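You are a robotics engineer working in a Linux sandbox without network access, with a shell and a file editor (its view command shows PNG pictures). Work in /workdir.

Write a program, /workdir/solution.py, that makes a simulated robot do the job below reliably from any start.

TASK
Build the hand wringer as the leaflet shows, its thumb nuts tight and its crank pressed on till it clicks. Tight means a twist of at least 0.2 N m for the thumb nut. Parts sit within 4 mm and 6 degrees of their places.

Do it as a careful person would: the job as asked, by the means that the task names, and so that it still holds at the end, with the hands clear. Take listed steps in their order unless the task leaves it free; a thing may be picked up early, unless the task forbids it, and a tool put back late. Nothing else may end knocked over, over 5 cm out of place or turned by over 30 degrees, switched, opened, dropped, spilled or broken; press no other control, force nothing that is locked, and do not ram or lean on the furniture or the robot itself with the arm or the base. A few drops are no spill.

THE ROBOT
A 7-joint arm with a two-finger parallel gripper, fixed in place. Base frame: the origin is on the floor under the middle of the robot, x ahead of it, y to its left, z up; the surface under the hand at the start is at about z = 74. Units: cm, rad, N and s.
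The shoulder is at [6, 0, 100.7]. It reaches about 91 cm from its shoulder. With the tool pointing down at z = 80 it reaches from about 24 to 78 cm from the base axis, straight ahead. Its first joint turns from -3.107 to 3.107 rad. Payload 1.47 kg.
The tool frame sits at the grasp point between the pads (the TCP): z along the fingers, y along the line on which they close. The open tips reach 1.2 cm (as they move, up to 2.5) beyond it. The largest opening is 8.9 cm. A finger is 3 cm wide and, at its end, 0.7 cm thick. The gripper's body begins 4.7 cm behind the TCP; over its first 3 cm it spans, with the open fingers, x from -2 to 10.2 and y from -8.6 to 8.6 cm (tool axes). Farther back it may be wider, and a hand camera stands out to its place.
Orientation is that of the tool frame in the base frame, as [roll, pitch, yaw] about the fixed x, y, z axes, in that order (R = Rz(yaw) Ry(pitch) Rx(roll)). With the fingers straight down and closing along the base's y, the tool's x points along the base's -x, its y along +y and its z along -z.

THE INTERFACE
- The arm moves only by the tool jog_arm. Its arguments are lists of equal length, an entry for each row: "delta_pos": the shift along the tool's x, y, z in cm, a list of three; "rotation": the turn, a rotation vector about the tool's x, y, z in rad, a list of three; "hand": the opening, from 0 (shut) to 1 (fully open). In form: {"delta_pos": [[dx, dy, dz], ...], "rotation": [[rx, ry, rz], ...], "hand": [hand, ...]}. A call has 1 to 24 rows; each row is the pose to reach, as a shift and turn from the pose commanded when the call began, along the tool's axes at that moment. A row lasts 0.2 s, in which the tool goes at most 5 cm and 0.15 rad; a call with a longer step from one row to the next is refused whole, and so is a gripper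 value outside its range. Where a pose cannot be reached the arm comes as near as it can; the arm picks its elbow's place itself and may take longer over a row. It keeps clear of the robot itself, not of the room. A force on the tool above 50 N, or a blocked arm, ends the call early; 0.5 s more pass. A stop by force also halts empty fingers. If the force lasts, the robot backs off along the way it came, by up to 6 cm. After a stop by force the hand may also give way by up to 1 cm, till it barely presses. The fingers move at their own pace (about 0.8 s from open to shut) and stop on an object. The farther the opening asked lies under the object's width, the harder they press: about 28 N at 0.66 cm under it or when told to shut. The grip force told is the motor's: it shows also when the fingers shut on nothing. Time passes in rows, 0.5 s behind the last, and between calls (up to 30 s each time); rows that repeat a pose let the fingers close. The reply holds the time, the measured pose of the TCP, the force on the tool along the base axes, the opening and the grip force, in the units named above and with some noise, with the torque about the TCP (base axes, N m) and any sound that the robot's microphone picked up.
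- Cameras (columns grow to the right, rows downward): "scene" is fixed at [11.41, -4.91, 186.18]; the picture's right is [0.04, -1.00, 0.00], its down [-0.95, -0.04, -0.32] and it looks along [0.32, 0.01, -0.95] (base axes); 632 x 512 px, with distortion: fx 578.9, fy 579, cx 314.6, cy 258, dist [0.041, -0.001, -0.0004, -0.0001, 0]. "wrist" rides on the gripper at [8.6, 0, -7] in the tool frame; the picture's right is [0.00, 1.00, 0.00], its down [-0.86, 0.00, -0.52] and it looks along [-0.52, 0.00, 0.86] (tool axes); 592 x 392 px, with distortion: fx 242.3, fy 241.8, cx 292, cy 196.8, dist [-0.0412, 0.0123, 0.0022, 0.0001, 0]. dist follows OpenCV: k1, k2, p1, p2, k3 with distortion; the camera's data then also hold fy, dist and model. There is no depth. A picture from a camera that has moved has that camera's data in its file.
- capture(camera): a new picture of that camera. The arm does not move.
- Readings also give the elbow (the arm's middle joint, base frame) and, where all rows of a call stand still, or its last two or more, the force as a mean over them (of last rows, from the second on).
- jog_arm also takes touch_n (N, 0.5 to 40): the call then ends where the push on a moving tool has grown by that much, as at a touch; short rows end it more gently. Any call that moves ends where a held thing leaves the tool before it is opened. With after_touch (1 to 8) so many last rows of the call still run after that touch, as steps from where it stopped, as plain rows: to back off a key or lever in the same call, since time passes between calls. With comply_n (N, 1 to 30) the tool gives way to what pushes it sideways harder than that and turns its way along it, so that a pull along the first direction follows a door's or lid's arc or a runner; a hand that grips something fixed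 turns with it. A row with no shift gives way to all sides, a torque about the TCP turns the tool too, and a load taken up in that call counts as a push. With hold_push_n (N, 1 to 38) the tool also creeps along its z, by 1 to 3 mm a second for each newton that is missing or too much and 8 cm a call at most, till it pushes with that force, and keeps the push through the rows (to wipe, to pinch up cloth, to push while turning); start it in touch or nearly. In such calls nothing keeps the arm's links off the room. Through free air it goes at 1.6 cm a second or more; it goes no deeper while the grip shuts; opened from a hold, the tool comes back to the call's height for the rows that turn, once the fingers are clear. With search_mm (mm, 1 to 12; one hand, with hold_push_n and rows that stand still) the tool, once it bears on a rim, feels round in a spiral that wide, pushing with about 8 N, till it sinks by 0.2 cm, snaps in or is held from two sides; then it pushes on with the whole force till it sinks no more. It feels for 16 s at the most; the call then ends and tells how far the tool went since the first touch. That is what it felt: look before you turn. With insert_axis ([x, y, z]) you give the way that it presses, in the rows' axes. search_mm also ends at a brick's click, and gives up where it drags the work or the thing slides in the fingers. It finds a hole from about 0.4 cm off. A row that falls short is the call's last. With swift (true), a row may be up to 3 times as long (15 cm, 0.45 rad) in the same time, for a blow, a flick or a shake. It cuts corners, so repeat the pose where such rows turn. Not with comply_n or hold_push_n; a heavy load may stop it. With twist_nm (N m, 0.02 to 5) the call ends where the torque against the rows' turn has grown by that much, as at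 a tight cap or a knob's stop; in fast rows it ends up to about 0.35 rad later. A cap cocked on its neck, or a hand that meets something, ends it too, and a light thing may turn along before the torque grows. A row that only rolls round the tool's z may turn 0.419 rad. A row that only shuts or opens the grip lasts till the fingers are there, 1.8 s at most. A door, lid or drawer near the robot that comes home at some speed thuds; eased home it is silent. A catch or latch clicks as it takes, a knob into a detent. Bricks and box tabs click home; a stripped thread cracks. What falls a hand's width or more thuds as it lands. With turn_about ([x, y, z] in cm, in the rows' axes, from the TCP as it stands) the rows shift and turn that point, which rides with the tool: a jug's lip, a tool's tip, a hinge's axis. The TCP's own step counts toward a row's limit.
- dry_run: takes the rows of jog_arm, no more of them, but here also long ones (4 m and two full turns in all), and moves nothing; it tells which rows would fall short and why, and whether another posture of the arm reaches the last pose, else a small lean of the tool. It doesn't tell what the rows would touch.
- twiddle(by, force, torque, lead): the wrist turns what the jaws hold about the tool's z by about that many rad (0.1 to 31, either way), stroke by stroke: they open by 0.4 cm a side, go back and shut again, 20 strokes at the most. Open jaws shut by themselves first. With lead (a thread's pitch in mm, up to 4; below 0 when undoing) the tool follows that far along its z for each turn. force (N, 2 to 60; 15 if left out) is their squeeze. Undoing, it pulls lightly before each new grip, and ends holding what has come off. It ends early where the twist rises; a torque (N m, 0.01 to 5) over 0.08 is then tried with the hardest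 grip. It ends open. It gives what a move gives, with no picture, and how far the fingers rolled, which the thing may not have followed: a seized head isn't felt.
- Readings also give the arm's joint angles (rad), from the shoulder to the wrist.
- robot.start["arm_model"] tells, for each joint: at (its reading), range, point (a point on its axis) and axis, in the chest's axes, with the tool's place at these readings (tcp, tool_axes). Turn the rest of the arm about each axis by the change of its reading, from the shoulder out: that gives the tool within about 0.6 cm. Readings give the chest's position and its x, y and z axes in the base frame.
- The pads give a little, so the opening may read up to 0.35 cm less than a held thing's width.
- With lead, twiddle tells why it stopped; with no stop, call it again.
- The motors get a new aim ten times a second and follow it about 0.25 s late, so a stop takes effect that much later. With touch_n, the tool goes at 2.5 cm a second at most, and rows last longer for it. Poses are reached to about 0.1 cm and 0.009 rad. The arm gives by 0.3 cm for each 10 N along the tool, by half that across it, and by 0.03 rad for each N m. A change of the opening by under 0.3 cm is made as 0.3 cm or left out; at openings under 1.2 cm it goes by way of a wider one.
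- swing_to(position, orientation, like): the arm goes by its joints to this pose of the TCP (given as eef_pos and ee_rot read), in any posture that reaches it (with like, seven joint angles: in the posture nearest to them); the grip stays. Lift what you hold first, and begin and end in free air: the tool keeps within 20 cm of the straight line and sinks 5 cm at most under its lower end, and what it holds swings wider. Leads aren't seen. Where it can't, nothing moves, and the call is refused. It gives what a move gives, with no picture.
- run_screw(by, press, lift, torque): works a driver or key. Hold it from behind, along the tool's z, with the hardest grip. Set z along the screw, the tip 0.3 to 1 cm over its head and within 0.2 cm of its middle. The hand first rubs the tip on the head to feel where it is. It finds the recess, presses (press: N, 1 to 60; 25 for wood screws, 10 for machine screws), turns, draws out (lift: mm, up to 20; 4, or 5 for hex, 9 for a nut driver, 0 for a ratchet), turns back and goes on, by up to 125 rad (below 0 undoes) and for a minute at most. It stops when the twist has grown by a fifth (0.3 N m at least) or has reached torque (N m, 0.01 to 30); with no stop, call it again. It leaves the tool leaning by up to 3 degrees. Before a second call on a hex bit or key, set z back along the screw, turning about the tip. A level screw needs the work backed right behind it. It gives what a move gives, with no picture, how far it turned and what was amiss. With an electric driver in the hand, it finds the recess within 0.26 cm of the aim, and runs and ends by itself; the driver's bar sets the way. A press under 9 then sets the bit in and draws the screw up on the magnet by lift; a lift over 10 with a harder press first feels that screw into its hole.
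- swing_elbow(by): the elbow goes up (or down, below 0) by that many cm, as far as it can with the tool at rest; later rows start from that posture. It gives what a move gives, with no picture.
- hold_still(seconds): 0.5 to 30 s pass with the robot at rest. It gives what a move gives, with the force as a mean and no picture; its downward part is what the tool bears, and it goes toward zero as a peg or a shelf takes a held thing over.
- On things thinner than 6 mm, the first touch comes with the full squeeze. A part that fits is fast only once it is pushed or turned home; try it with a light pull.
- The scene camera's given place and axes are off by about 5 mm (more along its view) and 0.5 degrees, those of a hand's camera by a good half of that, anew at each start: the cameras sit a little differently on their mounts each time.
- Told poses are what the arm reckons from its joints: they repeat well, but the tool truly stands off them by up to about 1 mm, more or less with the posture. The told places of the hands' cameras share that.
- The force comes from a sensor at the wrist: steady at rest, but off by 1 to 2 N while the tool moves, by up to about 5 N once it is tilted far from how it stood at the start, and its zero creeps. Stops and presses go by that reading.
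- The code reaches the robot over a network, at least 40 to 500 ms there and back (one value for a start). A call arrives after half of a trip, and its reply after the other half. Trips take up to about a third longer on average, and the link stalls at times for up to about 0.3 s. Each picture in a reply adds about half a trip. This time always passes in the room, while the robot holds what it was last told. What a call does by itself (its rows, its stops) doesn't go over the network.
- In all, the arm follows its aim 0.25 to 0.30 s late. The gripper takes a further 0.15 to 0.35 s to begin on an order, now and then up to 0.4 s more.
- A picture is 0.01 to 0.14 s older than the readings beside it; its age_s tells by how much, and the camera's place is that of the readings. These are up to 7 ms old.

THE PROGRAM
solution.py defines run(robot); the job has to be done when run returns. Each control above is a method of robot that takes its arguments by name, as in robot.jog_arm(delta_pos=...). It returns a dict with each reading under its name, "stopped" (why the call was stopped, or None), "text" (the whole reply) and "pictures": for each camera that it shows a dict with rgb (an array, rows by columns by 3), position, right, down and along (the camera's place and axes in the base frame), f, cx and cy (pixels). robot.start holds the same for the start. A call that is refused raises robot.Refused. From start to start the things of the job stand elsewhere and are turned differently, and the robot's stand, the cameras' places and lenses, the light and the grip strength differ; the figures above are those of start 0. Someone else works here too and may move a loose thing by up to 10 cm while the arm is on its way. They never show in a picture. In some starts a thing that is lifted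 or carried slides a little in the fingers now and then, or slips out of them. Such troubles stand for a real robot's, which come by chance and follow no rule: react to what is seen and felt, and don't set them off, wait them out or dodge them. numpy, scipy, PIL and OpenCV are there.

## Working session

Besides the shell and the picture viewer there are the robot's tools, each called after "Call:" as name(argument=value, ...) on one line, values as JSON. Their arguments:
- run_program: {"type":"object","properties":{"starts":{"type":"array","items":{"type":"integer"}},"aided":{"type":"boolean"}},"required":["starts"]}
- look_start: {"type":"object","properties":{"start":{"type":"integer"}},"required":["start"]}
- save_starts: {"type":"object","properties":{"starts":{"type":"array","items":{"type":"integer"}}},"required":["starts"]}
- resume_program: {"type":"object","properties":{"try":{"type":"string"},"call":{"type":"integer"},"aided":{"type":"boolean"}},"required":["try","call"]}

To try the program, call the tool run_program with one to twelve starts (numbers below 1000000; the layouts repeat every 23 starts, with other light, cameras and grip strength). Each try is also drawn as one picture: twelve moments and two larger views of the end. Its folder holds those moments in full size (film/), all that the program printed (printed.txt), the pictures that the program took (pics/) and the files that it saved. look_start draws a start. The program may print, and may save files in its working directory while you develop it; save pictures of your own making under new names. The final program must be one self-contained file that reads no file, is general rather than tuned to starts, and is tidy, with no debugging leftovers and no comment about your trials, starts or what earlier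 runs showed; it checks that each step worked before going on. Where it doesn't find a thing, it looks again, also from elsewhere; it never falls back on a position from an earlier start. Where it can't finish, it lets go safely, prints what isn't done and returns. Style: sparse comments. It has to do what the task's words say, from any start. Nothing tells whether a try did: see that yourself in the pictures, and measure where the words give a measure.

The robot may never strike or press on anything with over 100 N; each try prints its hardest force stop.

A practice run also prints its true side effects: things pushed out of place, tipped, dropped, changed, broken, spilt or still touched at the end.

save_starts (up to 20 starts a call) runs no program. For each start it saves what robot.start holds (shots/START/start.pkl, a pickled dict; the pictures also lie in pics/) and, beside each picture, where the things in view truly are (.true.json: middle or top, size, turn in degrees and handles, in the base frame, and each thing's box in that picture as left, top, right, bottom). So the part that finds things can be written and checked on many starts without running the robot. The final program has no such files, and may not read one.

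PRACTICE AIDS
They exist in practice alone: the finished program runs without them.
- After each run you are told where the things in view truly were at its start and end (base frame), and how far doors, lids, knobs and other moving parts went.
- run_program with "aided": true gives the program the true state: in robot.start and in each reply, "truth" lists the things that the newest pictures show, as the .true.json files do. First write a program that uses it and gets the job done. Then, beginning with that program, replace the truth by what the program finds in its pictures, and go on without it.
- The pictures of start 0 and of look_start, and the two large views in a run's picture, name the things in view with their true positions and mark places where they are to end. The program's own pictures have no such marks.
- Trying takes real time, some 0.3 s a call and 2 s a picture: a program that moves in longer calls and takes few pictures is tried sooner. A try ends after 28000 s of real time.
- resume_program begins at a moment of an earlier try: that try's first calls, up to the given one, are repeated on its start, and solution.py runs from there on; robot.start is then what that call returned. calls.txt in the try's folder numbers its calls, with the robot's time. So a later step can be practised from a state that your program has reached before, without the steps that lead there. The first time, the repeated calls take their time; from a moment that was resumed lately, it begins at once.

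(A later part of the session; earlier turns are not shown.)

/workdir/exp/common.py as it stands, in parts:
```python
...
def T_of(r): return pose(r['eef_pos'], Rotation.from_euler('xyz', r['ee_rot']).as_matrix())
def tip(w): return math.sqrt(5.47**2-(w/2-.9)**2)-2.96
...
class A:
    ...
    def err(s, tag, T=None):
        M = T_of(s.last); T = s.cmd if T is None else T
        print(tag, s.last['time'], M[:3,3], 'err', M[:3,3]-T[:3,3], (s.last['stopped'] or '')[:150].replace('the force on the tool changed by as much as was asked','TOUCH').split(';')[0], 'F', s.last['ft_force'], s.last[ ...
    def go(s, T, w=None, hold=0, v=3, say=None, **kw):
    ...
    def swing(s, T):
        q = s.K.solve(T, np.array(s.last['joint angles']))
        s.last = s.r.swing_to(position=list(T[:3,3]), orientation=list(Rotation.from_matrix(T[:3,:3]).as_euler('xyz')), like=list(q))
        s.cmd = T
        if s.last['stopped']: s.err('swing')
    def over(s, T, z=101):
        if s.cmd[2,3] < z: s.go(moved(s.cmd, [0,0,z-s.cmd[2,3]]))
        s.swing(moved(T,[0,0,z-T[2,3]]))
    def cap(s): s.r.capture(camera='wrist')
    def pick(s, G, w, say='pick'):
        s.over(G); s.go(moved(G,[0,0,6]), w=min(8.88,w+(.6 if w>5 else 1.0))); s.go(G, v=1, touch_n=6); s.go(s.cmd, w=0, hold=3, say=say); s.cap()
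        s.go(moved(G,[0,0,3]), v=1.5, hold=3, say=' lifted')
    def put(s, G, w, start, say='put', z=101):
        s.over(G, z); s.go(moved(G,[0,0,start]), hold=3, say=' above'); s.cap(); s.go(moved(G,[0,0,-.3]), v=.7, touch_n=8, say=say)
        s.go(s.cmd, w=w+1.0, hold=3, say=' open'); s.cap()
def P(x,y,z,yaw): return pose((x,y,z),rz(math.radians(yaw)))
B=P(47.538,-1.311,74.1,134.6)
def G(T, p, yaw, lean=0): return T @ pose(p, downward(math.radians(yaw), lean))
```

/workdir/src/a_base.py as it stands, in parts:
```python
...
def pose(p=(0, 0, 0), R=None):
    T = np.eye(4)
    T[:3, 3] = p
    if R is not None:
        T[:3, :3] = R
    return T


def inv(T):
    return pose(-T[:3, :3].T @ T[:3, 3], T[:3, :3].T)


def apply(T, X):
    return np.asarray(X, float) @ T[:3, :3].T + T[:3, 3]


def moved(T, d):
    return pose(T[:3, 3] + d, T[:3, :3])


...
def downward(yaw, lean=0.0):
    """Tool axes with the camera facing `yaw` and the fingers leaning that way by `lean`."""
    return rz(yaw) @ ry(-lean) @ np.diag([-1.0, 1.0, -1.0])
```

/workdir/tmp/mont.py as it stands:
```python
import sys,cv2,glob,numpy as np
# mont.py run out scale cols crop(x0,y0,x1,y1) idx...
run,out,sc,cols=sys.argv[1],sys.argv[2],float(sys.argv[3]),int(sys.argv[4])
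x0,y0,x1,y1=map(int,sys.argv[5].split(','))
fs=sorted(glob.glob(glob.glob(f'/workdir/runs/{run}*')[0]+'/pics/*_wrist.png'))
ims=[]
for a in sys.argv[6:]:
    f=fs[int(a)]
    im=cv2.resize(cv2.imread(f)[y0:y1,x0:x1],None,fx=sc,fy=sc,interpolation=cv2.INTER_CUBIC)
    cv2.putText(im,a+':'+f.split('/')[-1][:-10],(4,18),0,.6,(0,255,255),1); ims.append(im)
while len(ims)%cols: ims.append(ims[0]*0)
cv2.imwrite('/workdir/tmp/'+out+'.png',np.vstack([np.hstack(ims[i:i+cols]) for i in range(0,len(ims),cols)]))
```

```bash
cd /workdir && grep -v "above\|lifted" runs/010_start0/printed.txt | sed -E 's/\{.mean force.: (.*)\}/mean \1/' | cut -c1-150 | head -30; tail -3 runs/010_start0/calls.txt; cat > exp/e3.py <<'E'
def run(robot):
    a = A(robot)
    a.go(moved(a.cmd,[0,0,6]))
    g=lambda T,yaw: G(T,(0,0,1.2+tip(1.4)),yaw)
    T=g(P(52.137,-51.31,74,0),90); a.swing(moved(T,[-4,4,18])); a.go(moved(T,[0,0,6]),w=2.4); a.go(T,v=1,touch_n=6); a.go(T,w=0,hold=3,say='spring'); a.go(moved(T,[-4,4,18]))
    a.put(g(B@P(-11.5,-3,12.85,0),90),1.4,4.8,z=97)
    g=lambda T: G(T,(0,0,1.0+tip(1.2)),180)
    a.pick(g(P(46.644,42.727,74.9,1.42)),1.2,'bridge'); a.put(g(B@P(0,0,15.25,0)),1.2,2.5)
    g=lambda T,yaw: G(T,(0,0,.5+tip(2.6)),yaw)
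    a.pick(g(P(49.64,-19.58,74,0),90),2.6,'nut')
    T=g(B@P(11.5,3,17.0,0),90)
    a.over(T); a.go(moved(T,[0,0,.7]),hold=3,say='above'); a.cap(); a.go(moved(T,[0,0,-1.2]),v=.2,touch_n=3,say='nut on'); a.cap()
    for i in range(5):
        a.last=robot.twiddle(by=31,torque=.3,lead=1.25); a.cmd=T_of(a.last); a.err('tw'); a.cap(); print(a.last['stopped'])
        if a.last['stopped']: break
    a.hand=a.last['grip_width']/8.88
    a.go(moved(a.cmd,[0,0,8]))
E
cat src/a_base.py src/b_kin.py exp/common.py exp/e3.py > solution.py
```

```text
pan 11.7 [46.81 34.85 77.76] err [-0.03  0.01 -0.01]  F [-0.2, -0.2, 0.3] [0.04, -0.05, 0.0] w 5.6 27.1 mean [-0.31, -0.15, 0.44]
put 25.0 [47.55 -1.33 78.95] err [ 0.01 -0.02  0.28] stopped in row 4: TOUCH F [-0.3, -0.3, 0.5] [-0.04, -0.11, -0.02] w 5.6 27.5 
 open 26.9 [47.55 -1.33 78.95] err [0. 0. 0.]  F [-0.1, -0.1, -0.1] [0.01, -0.01, 0.0] w 6.6 0.1 mean [-0.18, -0.13, 0.06]
ped 40.6 [ 35.03 -28.74  81.41] err [-0.    0.03  0.  ]  F [0.1, 0.2, 0.1] [-0.05, -0.04, 0.02] w 2.2 27.7 mean [-0.08, 0.01, 0.2]
put 54.2 [39.48  6.85 86.58] err [ 0.02 -0.03 -0.03]  F [-0.1, 0.0, -2.1] [0.0, -0.01, 0.0] w 2.2 28.0 
 open 56.0 [39.47  6.84 86.58] err [ 0.01 -0.04 -0.03]  F [-0.1, -0.2, -0.1] [0.02, -0.01, 0.0] w 3.16 0.1 mean [-0.1, -0.17, -0.55]
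ped 68.3 [ 35.01 -41.14  81.5 ] err [-0.02  0.01  0.09]  F [-0.4, 0.1, 0.2] [-0.02, -0.03, 0.0] w 2.2 28.1 mean [-0.22, -0.11, 0.18]
put 82.1 [55.63 -9.54 86.65] err [ 0.02 -0.04  0.04]  F [-0.2, 0.0, -1.8] [0.0, -0.03, 0.0] w 2.2 28.7 
 open 84.0 [55.63 -9.55 86.66] err [ 0.02 -0.05  0.05]  F [-0.3, -0.2, 0.1] [0.03, -0.05, 0.0] w 3.16 0.1 mean [-0.26, -0.11, -0.49]
drive 95.3 [45.45 21.13 78.35] err [ 0.01 -0.02  0.05]  F [-0.5, -0.1, 0.3] [0.01, -0.14, -0.01] w 3.96 27.7 mean [-0.28, -0.2, 0.31]
put 108.2 [47.57 -1.34 82.55] err [ 0.03 -0.03  0.35] stopped in row 4: TOUCH F [-0.3, -0.7, -2.9] [-0.06, -0.16, -0.03] w 3.96 27.1 
 open 110.2 [47.49 -1.35 82.54] err [-0.08 -0.01 -0.01]  F [-0.1, -0.3, 0.1] [0.05, -0.02, 0.0] w 5.0 0.0 mean [-0.04, -0.32, -0.41]
wood 124.5 [ 40.53 -28.77  80.42] err [-0.01  0.   -0.04]  F [0.0, -0.3, 0.2] [0.05, -0.03, 0.02] w 2.2 27.9 mean [-0.15, -0.34, 0.14]
put 138.2 [39.45  6.89 86.96] err [-0.01  0.01  0.6 ] stopped in row 16: TOUCH F [-0.6, -0.1, 0.2] [0.08, 0.0, 0.0] w 2.2 28.1 
 open 140.0 [39.45  6.89 86.96] err [0. 0. 0.]  F [0.0, -0.4, 0.0] [0.06, 0.0, 0.0] w 3.16 0.1 mean [-0.21, -0.31, 0.0]
wood 152.6 [ 40.53 -41.13  80.5 ] err [-0.01  0.02  0.04]  F [-0.2, -0.2, 0.5] [0.02, -0.05, 0.0] w 2.2 27.7 mean [-0.16, -0.27, 0.28]
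put 166.5 [55.64 -9.51 86.73] err [ 0.03 -0.01  0.37] stopped in row 16: TOUCH F [-0.2, -0.2, 0.3] [0.0, -0.01, 0.01] w 2.2 28.1 
 open 168.4 [55.65 -9.51 86.73] err [0.01 0.   0.  ]  F [0.0, -0.1, 0.2] [0.01, -0.01, 0.01] w 3.16 0.0 mean [-0.12, -0.23, 0.16]
idle 180.0 [46.93 28.17 78.35] err [0.02 0.01 0.05]  F [-1.1, -0.5, -0.1] [0.07, -0.31, -0.01] w 3.96 27.7 mean [-0.25, -0.33, 0.54]
put 192.6 [47.59 -1.32 86.63] err [ 0.05 -0.01  0.38]  F [-0.5, -1.1, 2.1] [-0.07, -0.13, -0.09] w 3.96 27.3 
 open 194.9 [47.55 -1.32 86.63] err [ 0.01 -0.01  0.38]  F [-0.1, -0.4, 0.2] [0.05, -0.03, 0.01] w 5.0 0.0 mean [-0.27, -0.44, -0.03]
press 208.5 [ 46.08 -28.75  79.77] err [0.05 0.02 0.01]  F [0.1, -0.2, 0.4] [0.02, -0.04, 0.01] w 2.2 27.3 mean [-0.02, -0.27, 0.31]
put 221.0 [39.54  6.87 90.44] err [ 0.08 -0.01  0.73] stopped in row 11: TOUCH F [-0.4, -0.5, 0.6] [0.08, -0.01, 0.01] w 2.2 28.0 
 open 222.9 [39.54  6.87 90.44] err [0. 0. 0.]  F [-0.1, -0.3, 0.3] [0.04, -0.02, 0.0] w 3.24 0.1 mean [-0.1, -0.42, 0.31]
press 234.1 [ 46.03 -41.17  79.79] err [ 0.   -0.02  0.03]  F [0.0, -0.4, 0.4] [0.03, -0.02, 0.01] w 2.2 28.0 mean [-0.18, -0.46, 0.53]
put 246.7 [55.64 -9.54 90.26] err [ 0.03 -0.04  0.55] stopped in row 11: TOUCH F [-0.4, 0.0, 0.9] [-0.02, 0.02, 0.0] w 2.2 28.1 
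 open 248.6 [55.64 -9.54 90.26] err [0. 0. 0.]  F [0.1, -0.3, 0.3] [0.04, 0.0, 0.01] w 3.24 0.1 mean [-0.1, -0.23, 0.46]
spring 260.0 [ 30.74 -19.87  77.75] err [0.02 0.01 0.04]  F [-0.1, -0.4, 0.4] [0.05, -0.02, 0.0] w 1.52 28.1 mean [-0.15, -0.35, 0.49]
put 271.8 [37.37  4.76 90.74] err [ 0.04 -0.01  0.38] stopped in row 8: TOUCH F [-0.5, 0.0, 0.8] [-0.01, -0.04, 0.0] w 1.52 27.7 
 open 273.7 [37.38  4.76 90.74] err [0.01 0.   0.  ]  F [-0.2, -0.2, 0.2] [0.02, -0.05, 0.0] w 2.44 0.0 mean [-0.26, -0.14, 0.38]
167 326.7 s jog_arm
168 326.9 s capture
169 328.4 s jog_arm
```

Call:
resume_program(try="runs/010_start0", call=169, aided=true)

```text
start 0: the program ran to its end; ended at 565 s after 47 calls; force stops 0; side effects: none; picture: runs/011_start0/film.png
truly, at the start (base frame, cm): wringer bed middle [47.5, -1.4, 82.5], turned 135.0 degrees; drip pan middle [46.8, 34.7, 75.7], turned 1.0 degrees; pedestal block middle [35.0, -28.8, 77.4], turned -2.0 degrees; wooden block middle [40.5, -28.8, 76.9], turned -2.0 degrees; pressure block middle [46.0, -28.8, 76.7], turned -2.0 degrees; pedestal block middle [35.0, -41.2, 77.4], turned 2.0 degrees; wooden block middle [40.5, -41.2, 76.9], turned 2.0 degrees; pressure block middle [46.0, -41.2, 76.7], turned 2.0 degrees; drive roller middle [47.3, 21.1, 76.9], turned -89.0 degrees; idle roller middle [47.0, 28.1, 76.9], turned -89.0 degrees; wringer bridge middle [46.6, 42.7, 76.2], turned 1.0 degrees; pressure spring middle [30.7, -19.9, 75.2], turned 59.0 degrees; pressure spring middle [52.8, -38.4, 76.1], turned -160.0 degrees; pressure spring middle [51.2, -34.6, 76.1], turned 170.0 degrees; pressure spring middle [52.1, -51.3, 75.2], turned -67.0 degrees; thumb nut middle [49.6, -19.6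, 74.8], turned -103.0 degrees
truly, at the end (base frame, cm): wringer bed middle [47.5, -1.4, 82.5], turned 135.0 degrees; drip pan middle [47.6, -1.4, 76.9], turned 135.0 degrees; pedestal block middle [39.4, 6.9, 78.6], turned 135.0 degrees; wooden block middle [39.4, 6.9, 83.1], turned 135.0 degrees; pressure block middle [39.5, 6.8, 87.0], turned 134.0 degrees; pedestal block middle [55.7, -9.6, 78.6], turned 135.0 degrees; wooden block middle [55.7, -9.6, 83.1], turned 135.0 degrees; pressure block middle [55.7, -9.6, 87.0], turned 135.0 degrees; drive roller middle [46.3, 0.0, 81.1], turned 45.0 degrees; idle roller middle [47.6, -1.3, 85.2], turned 44.0 degrees; wringer bridge middle [47.6, -1.4, 90.7], turned 135.0 degrees; pressure spring middle [37.4, 4.7, 88.2], turned -167.0 degrees; pressure spring middle [53.5, -11.7, 88.2], turned -55.0 degrees; pressure spring middle [57.8, -7.5, 88.2], turned 67.0 degrees; thumb nut middle [37.3, 4.7, 91.0], turned 12.0 degrees; thumb nut middle [56.8, -31.8, 75.7], turned -90.0 degrees
spring 339.6 [ 52.12 -51.29  77.76] err [-0.02  0.02  0.05]  F [-0.2, -0.5, 0.3] [0.06, -0.03, 0.0] w 1.56 28.1 {'mean force': [-0.04, -0.4, 0.29]}
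 above 347.6 [57.8  -7.41 95.42] err [ 0.05 -0.02 -0.04]  F [0.0, -0.4, 0.0] [0.05, 0.0, 0.0] w 1.56 27.8 {'mean force': [0.07, -0.52, -0.08]}
put 350.9 [57.78 -7.41 90.77] err [ 0.03 -0.02  0.41] stopped in row 8: TOUCH F [-0.4, -0.4, 0.9] [0.05, -0.04, 0.0] w 1.56 28.1 
 open 352.6 [57.79 -7.41 90.77] err [0.01 0.   0.  ]  F [-0.2, -0.4, 0.5] [0.05, -0.04, 0.0] w 2.44 0.2 {'mean force': [-0.15, -0.41, 0.47]}
bridge 364.2 [46.67 42.7  78.36] err [ 0.03 -0.03 -0.04]  F [-0.3, -0.6, 0.4] [0.12, -0.19, 0.0] w 1.4 28.1 {'mean force': [-0.19, -0.32, 0.59]}
 lifted 366.3 [46.67 42.7  81.33] err [ 0.03 -0.03 -0.07]  F [-0.2, -0.3, -2.5] [0.03, -0.04, 0.0] w 1.4 27.8 {'mean force': [-0.22, -0.26, -2.41]}
 above 374.6 [47.53 -1.3  95.27] err [-0.01  0.01 -0.08]  F [-0.1, -0.3, -2.5] [0.04, -0.02, 0.0] w 1.4 27.9 {'mean force': [0.03, -0.3, -2.74]}
put 377.1 [47.62 -1.3  92.87] err [0.08 0.01 0.32] stopped in row 4: TOUCH F [0.0, -0.2, -2.0] [0.05, -0.01, -0.01] w 1.4 28.0 
 open 379.3 [47.5  -1.29 92.85] err [-0.12  0.01 -0.02]  F [-0.1, -0.2, 0.3] [0.02, -0.02, 0.0] w 2.16 0.1 {'mean force': [0.04, -0.18, -0.2]}
nut 392.8 [ 49.62 -19.58  76.98] err [-0.02  0.   -0.02]  F [-0.2, -0.2, 0.2] [0.04, -0.03, 0.0] w 2.68 28.0 {'mean force': [-0.14, -0.23, 0.27]}
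 lifted 394.9 [ 49.63 -19.6   79.92] err [-0.01 -0.02 -0.08]  F [-0.1, -0.2, -0.6] [0.03, -0.02, 0.0] w 2.68 28.6 {'mean force': [-0.11, -0.29, -0.42]}
above 401.9 [37.35  4.77 94.78] err [ 0.02 -0.   -0.02]  F [-0.1, -0.1, -0.6] [0.02, -0.02, -0.01] w 2.68 28.5 {'mean force': [0.04, -0.25, -0.52]}
nut on 404.0 [37.32  4.76 93.91] err [-0.01 -0.01  1.01] stopped in row 6: TOUCH F [-0.2, -0.4, 0.5] [0.07, -0.07, 0.0] w 2.68 27.7 
tw 470.5 [37.32  4.79 93.42] err [0. 0. 0.]  F [-0.1, -0.3, 0.0] [0.04, -0.02, -0.01] w 4.08 0.0 {'mean force': [-0.14, -0.36, -0.02], 'fingers rolled': 18.867, 'strokes': 7}
None
tw 534.3 [37.3   4.76 92.98] err [0. 0. 0.]  F [-0.3, -0.2, -0.1] [0.02, -0.06, 0.0] w 4.08 0.1 {'mean force': [-0.21, -0.28, -0.11], 'fingers rolled': 16.249, 'strokes': 6}
None
tw 563.1 [37.26  4.71 92.93] err [0. 0. 0.] the twist at the wrist rose to the torque asked for F [0.1, -0.1, 0.0] [0.02, 0.01, -0.01] w 4.04 0.1 {'mean force': [-0.04, -0.1, 0.11], 'fingers rolled': 2.321, 'strokes': 3}
the twist at the wrist rose to the torque asked for
```

```bash
cd /workdir && tail -1 runs/011_start0/calls.txt && cat > exp/e4.py <<'E'
def run(robot):
    a = A(robot)
    C = pose((59.805,-31.965,76.0), np.array([[0.005,-1,0],[0,0,1],[-1,-.005,0]]).T)
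    R = downward(math.pi/2+.005, math.radians(12))
    tipc = apply(C,[1.8,-.67,-2.17])
    Gp = pose(tipc - R[:,2]*tip(6.5), R)
    H = inv(C) @ Gp
    a.over(Gp); a.go(moved(Gp,[0,0,5]),w=7.3); a.go(Gp,v=1,touch_n=5,say='down'); a.go(a.cmd,w=0,hold=3,say='grip'); a.cap(); a.go(moved(Gp,[0,0,3]),hold=3,say='lift'); a.cap()
    at = lambda x: B @ pose((x,0,7.0), np.array([[1,0,0],[0,0,1],[0,-1,0]]).T) @ H
    a.over(at(17.5)); a.go(at(17.5),hold=3,say='front'); a.cap()
    for x in np.arange(16.6,14.3,-.2):
        a.go(at(x),hold=3,say='x=%.1f'%x)
        if 'heard' in a.last: break
    a.cap()
    a.go(at(15.1),hold=2,say='relax')
    a.go(a.cmd,w=8,hold=3,say='open'); a.cap()
    a.go(moved(a.cmd,[0,0,6]),say='up'); a.last=robot.hold_still(seconds=3); a.cap()
E
cat src/a_base.py src/b_kin.py exp/common.py exp/e4.py > solution.py
```

```text
216 564.6 s jog_arm
```

Call:
resume_program(try="runs/011_start0", call=216, aided=true)

```text
start 0: the program crashed; ended at 565 s after 1 calls; force stops 0; side effects: none; picture: runs/012_start0/film.png
truly, at the start (base frame, cm): wringer bed middle [47.5, -1.4, 82.5], turned 135.0 degrees; drip pan middle [46.8, 34.7, 75.7], turned 1.0 degrees; pedestal block middle [35.0, -28.8, 77.4], turned -2.0 degrees; wooden block middle [40.5, -28.8, 76.9], turned -2.0 degrees; pressure block middle [46.0, -28.8, 76.7], turned -2.0 degrees; pedestal block middle [35.0, -41.2, 77.4], turned 2.0 degrees; wooden block middle [40.5, -41.2, 76.9], turned 2.0 degrees; pressure block middle [46.0, -41.2, 76.7], turned 2.0 degrees; drive roller middle [47.3, 21.1, 76.9], turned -89.0 degrees; idle roller middle [47.0, 28.1, 76.9], turned -89.0 degrees; wringer bridge middle [46.6, 42.7, 76.2], turned 1.0 degrees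; pressure spring middle [30.7, -19.9, 75.2], turned 59.0 degrees; pressure spring middle [52.8, -38.4, 76.1], turned -160.0 degrees; pressure spring middle [51.2, -34.6, 76.1], turned 170.0 degrees; pressure spring middle [52.1, -51.3, 75.2], turned -67.0 degrees; thumb nut middle [49.6, -19.6, 74.8], turned -103.0 degrees
truly, at the end (base frame, cm): wringer bed middle [47.5, -1.4, 82.5], turned 135.0 degrees; drip pan middle [47.5, -1.4, 76.9], turned 135.0 degrees; pedestal block middle [39.4, 6.9, 78.6], turned 135.0 degrees; wooden block middle [39.4, 6.9, 83.1], turned 135.0 degrees; pressure block middle [39.5, 6.8, 87.0], turned 134.0 degrees; pedestal block middle [55.7, -9.6, 78.6], turned 135.0 degrees; wooden block middle [55.7, -9.6, 83.1], turned 135.0 degrees; pressure block middle [55.7, -9.6, 87.0], turned 135.0 degrees; drive roller middle [46.3, 0.0, 81.1], turned 45.0 degrees; idle roller middle [47.6, -1.3, 85.2], turned 44.0 degrees; wringer bridge middle [47.6, -1.4, 90.7], turned 135.0 degrees; pressure spring middle [37.4, 4.7, 88.2], turned -167.0 degrees; pressure spring middle [53.5, -11.7, 88.2], turned -55.0 degrees; pressure spring middle [57.8, -7.5, 88.2], turned 67.0 degrees; thumb nut middle [37.3, 4.7, 91.0], turned 18.0 degrees; thumb nut middle [56.8, -31.8, 75.7], turned -90.0 degrees
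Traceback (most recent call last):
  File "solution.py", line 185, in run
    a.over(Gp); a.go(moved(Gp,[0,0,5]),w=7.3); a.go(Gp,v=1,touch_n=5,say='down'); a.go(a.cmd,w=0,hold=3,say='grip'); a.cap(); a.go(moved(Gp,[0,0,3]),hold=3,say='lift'); a.cap()
    ~~~~~~^^^^
  File "solution.py", line 167, in over
    s.swing(moved(T,[0,0,z-T[2,3]]))
    ~~~~~~~^^^^^^^^^^^^^^^^^^^^^^^^^
  File "solution.py", line 162, in swing
    s.last = s.r.swing_to(position=list(T[:3,3]), orientation=list(Rotation.from_matrix(T[:3,:3]).as_euler('xyz')), like=list(q))
                                                                                                                         ~~~~^^^
TypeError: 'NoneType' object is not iterable
```

```bash
cd /workdir && sed -i 's/a.over(Gp); /a.swing(pose((52,-28,100),R)); a.go(moved(Gp,[0,0,10])); /; s/a.over(at(17.5)); /a.go(pose((52,-28,100),R)); a.over(at(17.5),100); /' exp/e4.py && cat src/a_base.py src/b_kin.py exp/common.py exp/e4.py > solution.py
```

```text
(no output)
```

Call:
resume_program(try="runs/011_start0", call=216, aided=true)

```text
start 0: the program ran to its end; ended at 613 s after 32 calls; force stops 0; side effects: none; picture: runs/013_start0/film.png
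truly, at the start (base frame, cm): wringer bed middle [47.5, -1.4, 82.5], turned 135.0 degrees; drip pan middle [46.8, 34.7, 75.7], turned 1.0 degrees; pedestal block middle [35.0, -28.8, 77.4], turned -2.0 degrees; wooden block middle [40.5, -28.8, 76.9], turned -2.0 degrees; pressure block middle [46.0, -28.8, 76.7], turned -2.0 degrees; pedestal block middle [35.0, -41.2, 77.4], turned 2.0 degrees; wooden block middle [40.5, -41.2, 76.9], turned 2.0 degrees; pressure block middle [46.0, -41.2, 76.7], turned 2.0 degrees; drive roller middle [47.3, 21.1, 76.9], turned -89.0 degrees; idle roller middle [47.0, 28.1, 76.9], turned -89.0 degrees; wringer bridge middle [46.6, 42.7, 76.2], turned 1.0 degrees; pressure spring middle [30.7, -19.9, 75.2], turned 59.0 degrees; pressure spring middle [52.8, -38.4, 76.1], turned -160.0 degrees; pressure spring middle [51.2, -34.6, 76.1], turned 170.0 degrees; pressure spring middle [52.1, -51.3, 75.2], turned -67.0 degrees; thumb nut middle [49.6, -19.6, 74.8], turned -103.0 degrees
truly, at the end (base frame, cm): wringer bed middle [47.5, -1.3, 82.5], turned 135.0 degrees; drip pan middle [47.6, -1.4, 76.9], turned 135.0 degrees; pedestal block middle [39.5, 6.9, 78.6], turned 135.0 degrees; wooden block middle [39.5, 7.0, 83.1], turned 134.0 degrees; pressure block middle [39.6, 6.9, 87.0], turned 134.0 degrees; pedestal block middle [55.7, -9.6, 78.6], turned 134.0 degrees; wooden block middle [55.7, -9.6, 83.1], turned 135.0 degrees; pressure block middle [55.7, -9.6, 87.0], turned 134.0 degrees; drive roller middle [46.3, 0.0, 81.1], turned 44.0 degrees; idle roller middle [47.6, -1.3, 85.2], turned 44.0 degrees; wringer bridge middle [47.6, -1.4, 90.7], turned 134.0 degrees; pressure spring middle [37.4, 4.7, 88.2], turned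 -167.0 degrees; pressure spring middle [41.7, 9.0, 88.2], turned -26.0 degrees; thumb nut middle [37.3, 4.7, 91.0], turned 18.0 degrees; thumb nut middle [55.9, -30.8, 75.7], turned -88.0 degrees; thumb nut middle [56.8, -37.6, 75.7], turned -90.0 degrees
-0.2, -0.7] [0.03, 0.0, 0.01] w 6.72 27.8 {'mean force': [-0.11, -0.1, -0.36]}
go 577.9 [ 56.85 -30.93  90.65] err [ 4.85 -2.93 -9.35] stopped in row 5: the held thing left the tool F [0.3, -0.5, 0.1] [0.06, 0.04, 0.01] w 1.6 0.4 
front 585.9 [32.12 11.2  82.31] err [-0.03 -0.   -0.06]  F [0.0, -0.3, 0.1] [0.03, -0.01, 0.01] w 0.0 22.0 {'mean force': [0.23, -0.11, -0.17]}
x=16.6 587.6 [32.84 10.52 82.32] err [ 0.06 -0.04 -0.05]  F [0.0, -0.2, 0.1] [0.02, -0.01, 0.0] w 0.0 22.8 {'mean force': [0.0, -0.29, 0.11]}
x=16.4 589.1 [32.95 10.4  82.32] err [ 0.03 -0.02 -0.05]  F [-0.2, -0.2, 0.3] [0.02, -0.03, 0.0] w 0.0 22.3 {'mean force': [-0.19, -0.22, 0.1]}
x=16.2 590.5 [33.09 10.24 82.31] err [ 0.02 -0.03 -0.06]  F [0.0, 0.0, 0.1] [-0.02, 0.0, -0.01] w 0.0 22.8 {'mean force': [0.04, -0.23, 0.1]}
x=16.0 592.0 [33.21 10.12 82.35] err [ 0.   -0.01 -0.02]  F [0.2, -0.4, 0.2] [0.05, 0.03, 0.0] w 0.0 23.1 {'mean force': [0.09, -0.34, 0.16]}
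x=15.8 593.5 [33.35 10.   82.33] err [ 0.    0.01 -0.04]  F [0.0, -0.3, 0.2] [0.03, 0.0, 0.01] w 0.0 22.5 {'mean force': [0.01, -0.32, 0.32]}
x=15.6 595.0 [33.47  9.82 82.33] err [-0.02 -0.03 -0.04]  F [-0.3, -0.2, 0.2] [0.02, -0.05, 0.0] w 0.0 22.5 {'mean force': [-0.22, -0.23, 0.27]}
x=15.4 596.4 [33.69  9.71 82.3 ] err [ 0.06  0.   -0.07]  F [-0.2, -0.2, 0.1] [0.01, -0.03, 0.01] w 0.0 23.2 {'mean force': [-0.09, -0.21, 0.08]}
x=15.2 597.9 [33.77  9.51 82.31] err [ 0.   -0.05 -0.06]  F [-0.3, -0.2, 0.2] [0.01, -0.04, 0.0] w 0.0 22.6 {'mean force': [-0.11, -0.24, 0.17]}
x=15.0 599.4 [33.91  9.38 82.31] err [ 0.   -0.04 -0.06]  F [-0.2, -0.4, 0.2] [0.04, -0.03, 0.01] w 0.0 22.7 {'mean force': [-0.17, -0.3, 0.19]}
x=14.8 600.8 [34.14  9.26 82.33] err [ 0.09 -0.02 -0.04]  F [-0.2, -0.2, 0.1] [0.01, -0.04, 0.01] w 0.0 22.9 {'mean force': [-0.15, -0.38, 0.17]}
x=14.6 602.3 [34.24  9.06 82.31] err [ 0.05 -0.08 -0.06]  F [-0.1, -0.2, 0.1] [0.01, -0.02, 0.01] w 0.0 22.3 {'mean force': [-0.18, -0.25, 0.14]}
x=14.4 603.8 [34.34  8.95 82.32] err [ 0.01 -0.04 -0.05]  F [-0.2, -0.2, 0.2] [0.02, -0.04, 0.0] w 0.0 23.1 {'mean force': [-0.27, -0.26, 0.15]}
relax 605.3 [33.84  9.42 82.32] err [ 0.   -0.07 -0.05]  F [-0.1, -0.4, -0.2] [0.05, -0.04, 0.01] w 0.0 23.0 {'mean force': [-0.32, -0.25, 0.03]}
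open 607.8 [33.87  9.39 82.32] err [ 0.03 -0.1  -0.05]  F [-0.2, -0.3, 0.4] [0.04, -0.04, 0.01] w 8.04 0.0 {'mean force': [-1.37, -2.28, 0.54]}
up 609.4 [33.85  9.45 88.39] err [ 0.01 -0.04  0.02]  F [-0.1, -0.2, 0.0] [0.02, -0.03, 0.0] w 8.04 0.1
```

```bash
cd /workdir; head -4 runs/013_start0/printed.txt | cut -c1-200; ls runs/013_start0/pics | grep png | tr '\n' ' '; python3 tmp/mont.py 013 a 1.3 2 0,0,592,392 0 1 2 -1
```

```text
down 572.2 [ 61.96 -34.25  77.78] err [-0.03 -0.08  0.51] stopped in row 6: TOUCH F [-0.1, -0.4, -0.1] [0.06, -0.01, -0.01] w 7.32 0.1 
grip 574.3 [ 62.03 -34.16  77.89] err [0.07 0.09 0.11]  F [0.2, -0.3, -0.1] [0.04, 0.01, 0.0] w 6.72 27.9 {'mean force': [-0.01, -0.15, 0.03]}
lift 576.0 [ 62.01 -34.13  80.29] err [0.02 0.04 0.02]  F [0.0, -0.2, -0.7] [0.03, 0.0, 0.01] w 6.72 27.8 {'mean force': [-0.11, -0.1, -0.36]}
go 577.9 [ 56.85 -30.93  90.65] err [ 4.85 -2.93 -9.35] stopped in row 5: the held thing left the tool F [0.3, -0.5, 0.1] [0.06, 0.04, 0.01] w 1.6 0.4 
266_wrist.png 268_wrist.png 273_wrist.png 287_wrist.png 290_wrist.png 293_wrist.png 
```

View /workdir/tmp/a.png

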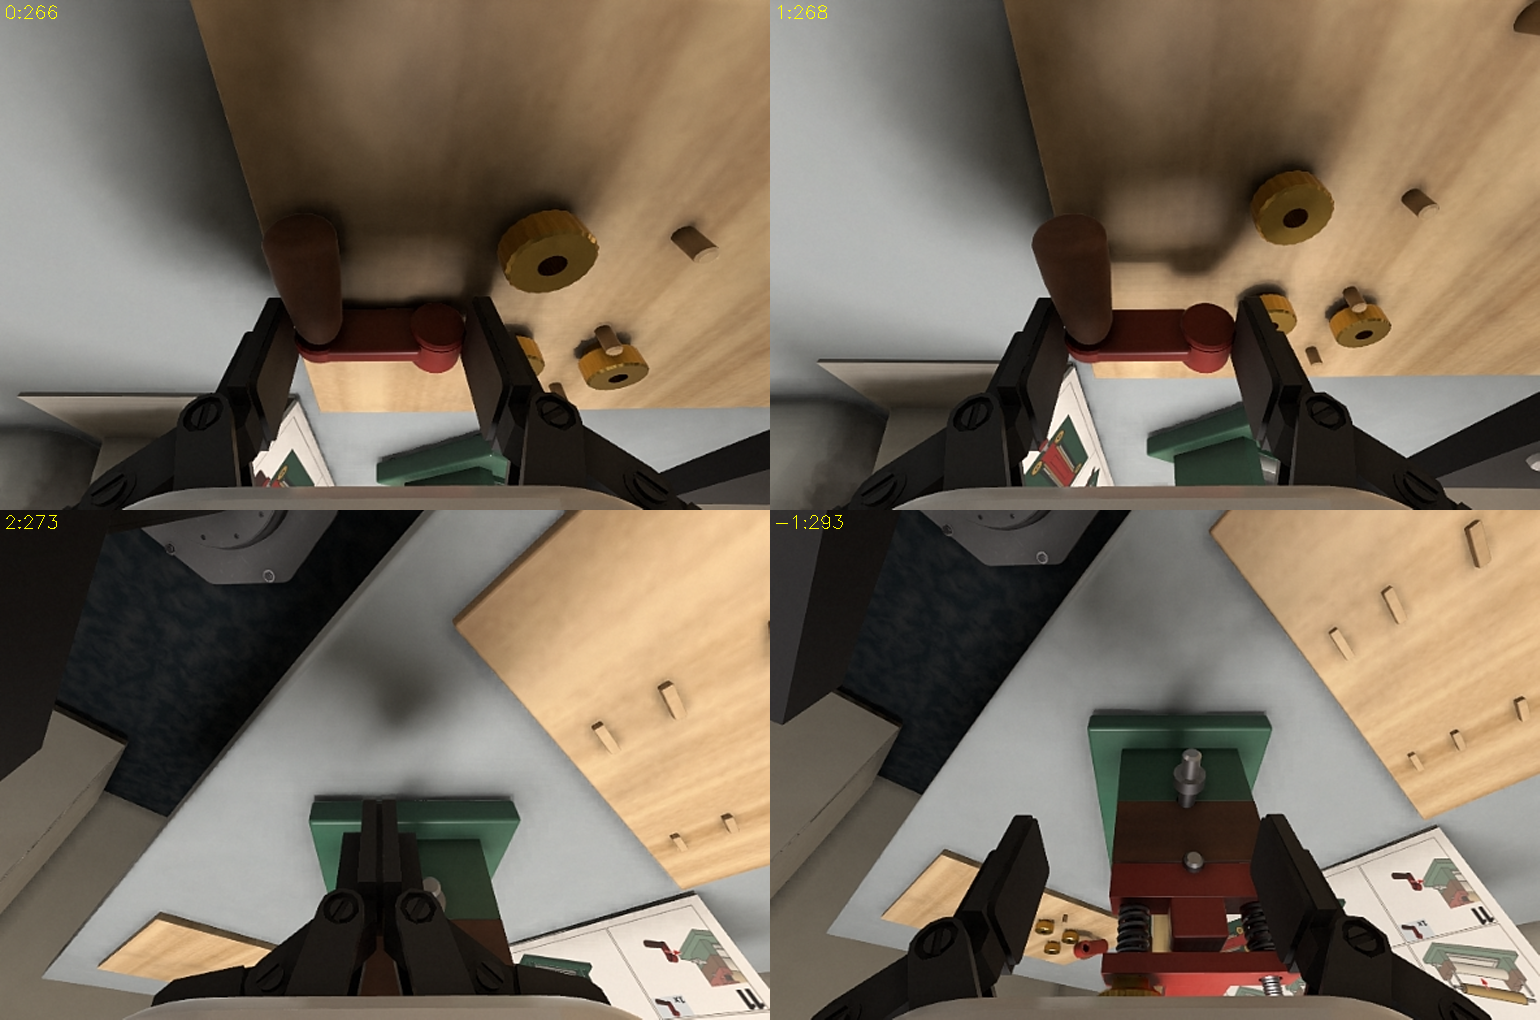

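```bash
cd /workdir; ls; ls src exp tmp runs | head -120; cat src/a_base.py src/b_kin.py
```

```text
exp
pics
runs
shots
solution.py
src
start0
tmp
exp:
common.py
e0.py
e1.py
e2.py
e3.py
e4.py

runs:
002_start1
004_start0
005_start0
006_start0
008_start0
009_start14
010_start0
011_start0
012_start0
013_start0

src:
a_base.py
b_kin.py
c_shape.py
e_view.py

tmp:
a.png
b.png
cam.py
dims.py
k.py
l1.png
l2.png
l3.png
lst.py
mont.py
ov_005_027.png
ov_005_029.png
ov_005_032.png
ov_005_034.png
ov_005_036.png
ov_005_042.png
ov_005_044.png
ov_005_047.png
ov_005_049.png
ov_005_051.png
ov_005_055.png
ov_006_022.png
ov_006_027.png
ov_006_032.png
ov_006_037.png
ov_006_042.png
ov_006_047.png
ov_006_052.png
ov_006_057.png
ov_006_062.png
ov_006_067.png
ov_006_072.png
ov_006_077.png
ov_006_082.png
ov_006_088.png
ov_006_093.png
sheet0.png
sheet1.png
sheet2.png
sheet3.png
import math

import cv2
import numpy as np
from scipy import ndimage
from scipy.optimize import least_squares
from scipy.spatial.transform import Rotation

UP = np.array([0.0, 0.0, 1.0])


class Trouble(Exception):
    """A step did not work."""


def unit(v):
    v = np.asarray(v, float)
    return v / (np.linalg.norm(v, axis=-1, keepdims=True) + 1e-12)


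def wrap(a, period=2 * math.pi):
    return (a + period / 2) % period - period / 2


def turn(w):
    return cv2.Rodrigues(np.asarray(w, float))[0]


def rotvec(R):
    return Rotation.from_matrix(R).as_rotvec()


def rx(a):
    return turn([a, 0, 0])


def ry(a):
    return turn([0, a, 0])


def rz(a):
    return turn([0, 0, a])


def pose(p=(0, 0, 0), R=None):
    T = np.eye(4)
    T[:3, 3] = p
    if R is not None:
        T[:3, :3] = R
    return T


def inv(T):
    return pose(-T[:3, :3].T @ T[:3, 3], T[:3, :3].T)


def apply(T, X):
    return np.asarray(X, float) @ T[:3, :3].T + T[:3, 3]


def moved(T, d):
    return pose(T[:3, 3] + d, T[:3, :3])


def heading(v):
    return math.atan2(v[1], v[0])


def flat(a):
    return np.array([math.cos(a), math.sin(a), 0.0])


def downward(yaw, lean=0.0):
    """Tool axes with the camera facing `yaw` and the fingers leaning that way by `lean`."""
    return rz(yaw) @ ry(-lean) @ np.diag([-1.0, 1.0, -1.0])


class Kinematics:
    def __init__(self, start):
        m = start["arm_model"]
        chest = pose(start["chest position"], np.array(start["chest axes"]).T)
        self.at = np.array(m["at"])
        self.lo, self.hi = np.array(m["range"]).T
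        self.point = apply(chest, m["point"])
        self.axis = unit(np.array(m["axis"]) @ chest[:3, :3].T)
        u, _, vt = np.linalg.svd(np.array(m["tool_axes"]).T)
        self.tool = chest @ pose(m["tcp"], u @ vt)
        self.shoulder = self.point[1]

    def forward(self, q):
        R, t = np.eye(3), np.zeros(3)
        points, axes = np.zeros((7, 3)), np.zeros((7, 3))
        for i in range(7):
            points[i], axes[i] = R @ self.point[i] + t, R @ self.axis[i]
            R = R @ turn(self.axis[i] * (q[i] - self.at[i]))
            t = points[i] - R @ self.point[i]
        return pose(t, R) @ self.tool, points, axes

    def descend(self, T, q, rest, margin):
        lo, hi = self.lo + margin, self.hi - margin
        lo[3], hi[3] = 0.68, 2.75
        pull = np.array([0.0, 0.0, 1.0, 0.0, 0.3, 0.0, 0.0])
        q = np.clip(q, lo, hi)
        for i in range(60):
            F, points, axes = self.forward(q)
            e = np.r_[(T[:3, 3] - F[:3, 3]) / 30, cv2.Rodrigues(T[:3, :3] @ F[:3, :3].T)[0].ravel()]
            if i > 12 and e @ e < 1e-7:
                return q
            J = np.vstack([np.cross(axes, F[:3, 3] - points).T / 30, axes.T])
            want = 0.5 * pull * (rest - q) * (i < 12)
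            free = np.ones(7)
            for _ in range(3):
                A = J * free
                dq = want * free + A.T @ np.linalg.solve(A @ A.T + 1e-3 * np.eye(6), e - A @ want)
                stuck = ((q <= lo) & (dq < 0)) | ((q >= hi) & (dq > 0))
                if not stuck.any():
                    break
                free[stuck] = 0
            q = np.clip(q + dq * min(1.0, 0.4 / (np.abs(dq).max() + 1e-9)), lo, hi)
        return None

    def solve(self, T, near=None, margin=0.3):
        """Elbow-up joint angles for a tool pose, well inside the limits; None if there are none."""
        out = heading(T[:3, 3] - self.shoulder)
        roll = wrap(out - heading(T[:3, 0]))
        seeds = [(0.0, roll)]
        if abs(roll) > 2.2:
            seeds += [(s * 0.7, s * 2.5) for s in (-1, 1)] + [(-s * 0.7, s * 2.5) for s in (-1, 1)]
        best, best_cost = None, np.inf
        for swivel, q7 in seeds:
            rest = np.array([out, 0.3, swivel, 1.6, 0.0, 1.2, q7])
            q = self.descend(T, rest.copy(), rest, margin)
            if q is not None:
                cost = abs(q[2]) + abs(q[4]) + (0 if near is None else 0.3 * np.abs(q - near).max())
                if cost < best_cost:
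                    best, best_cost = q, cost
        return best
```

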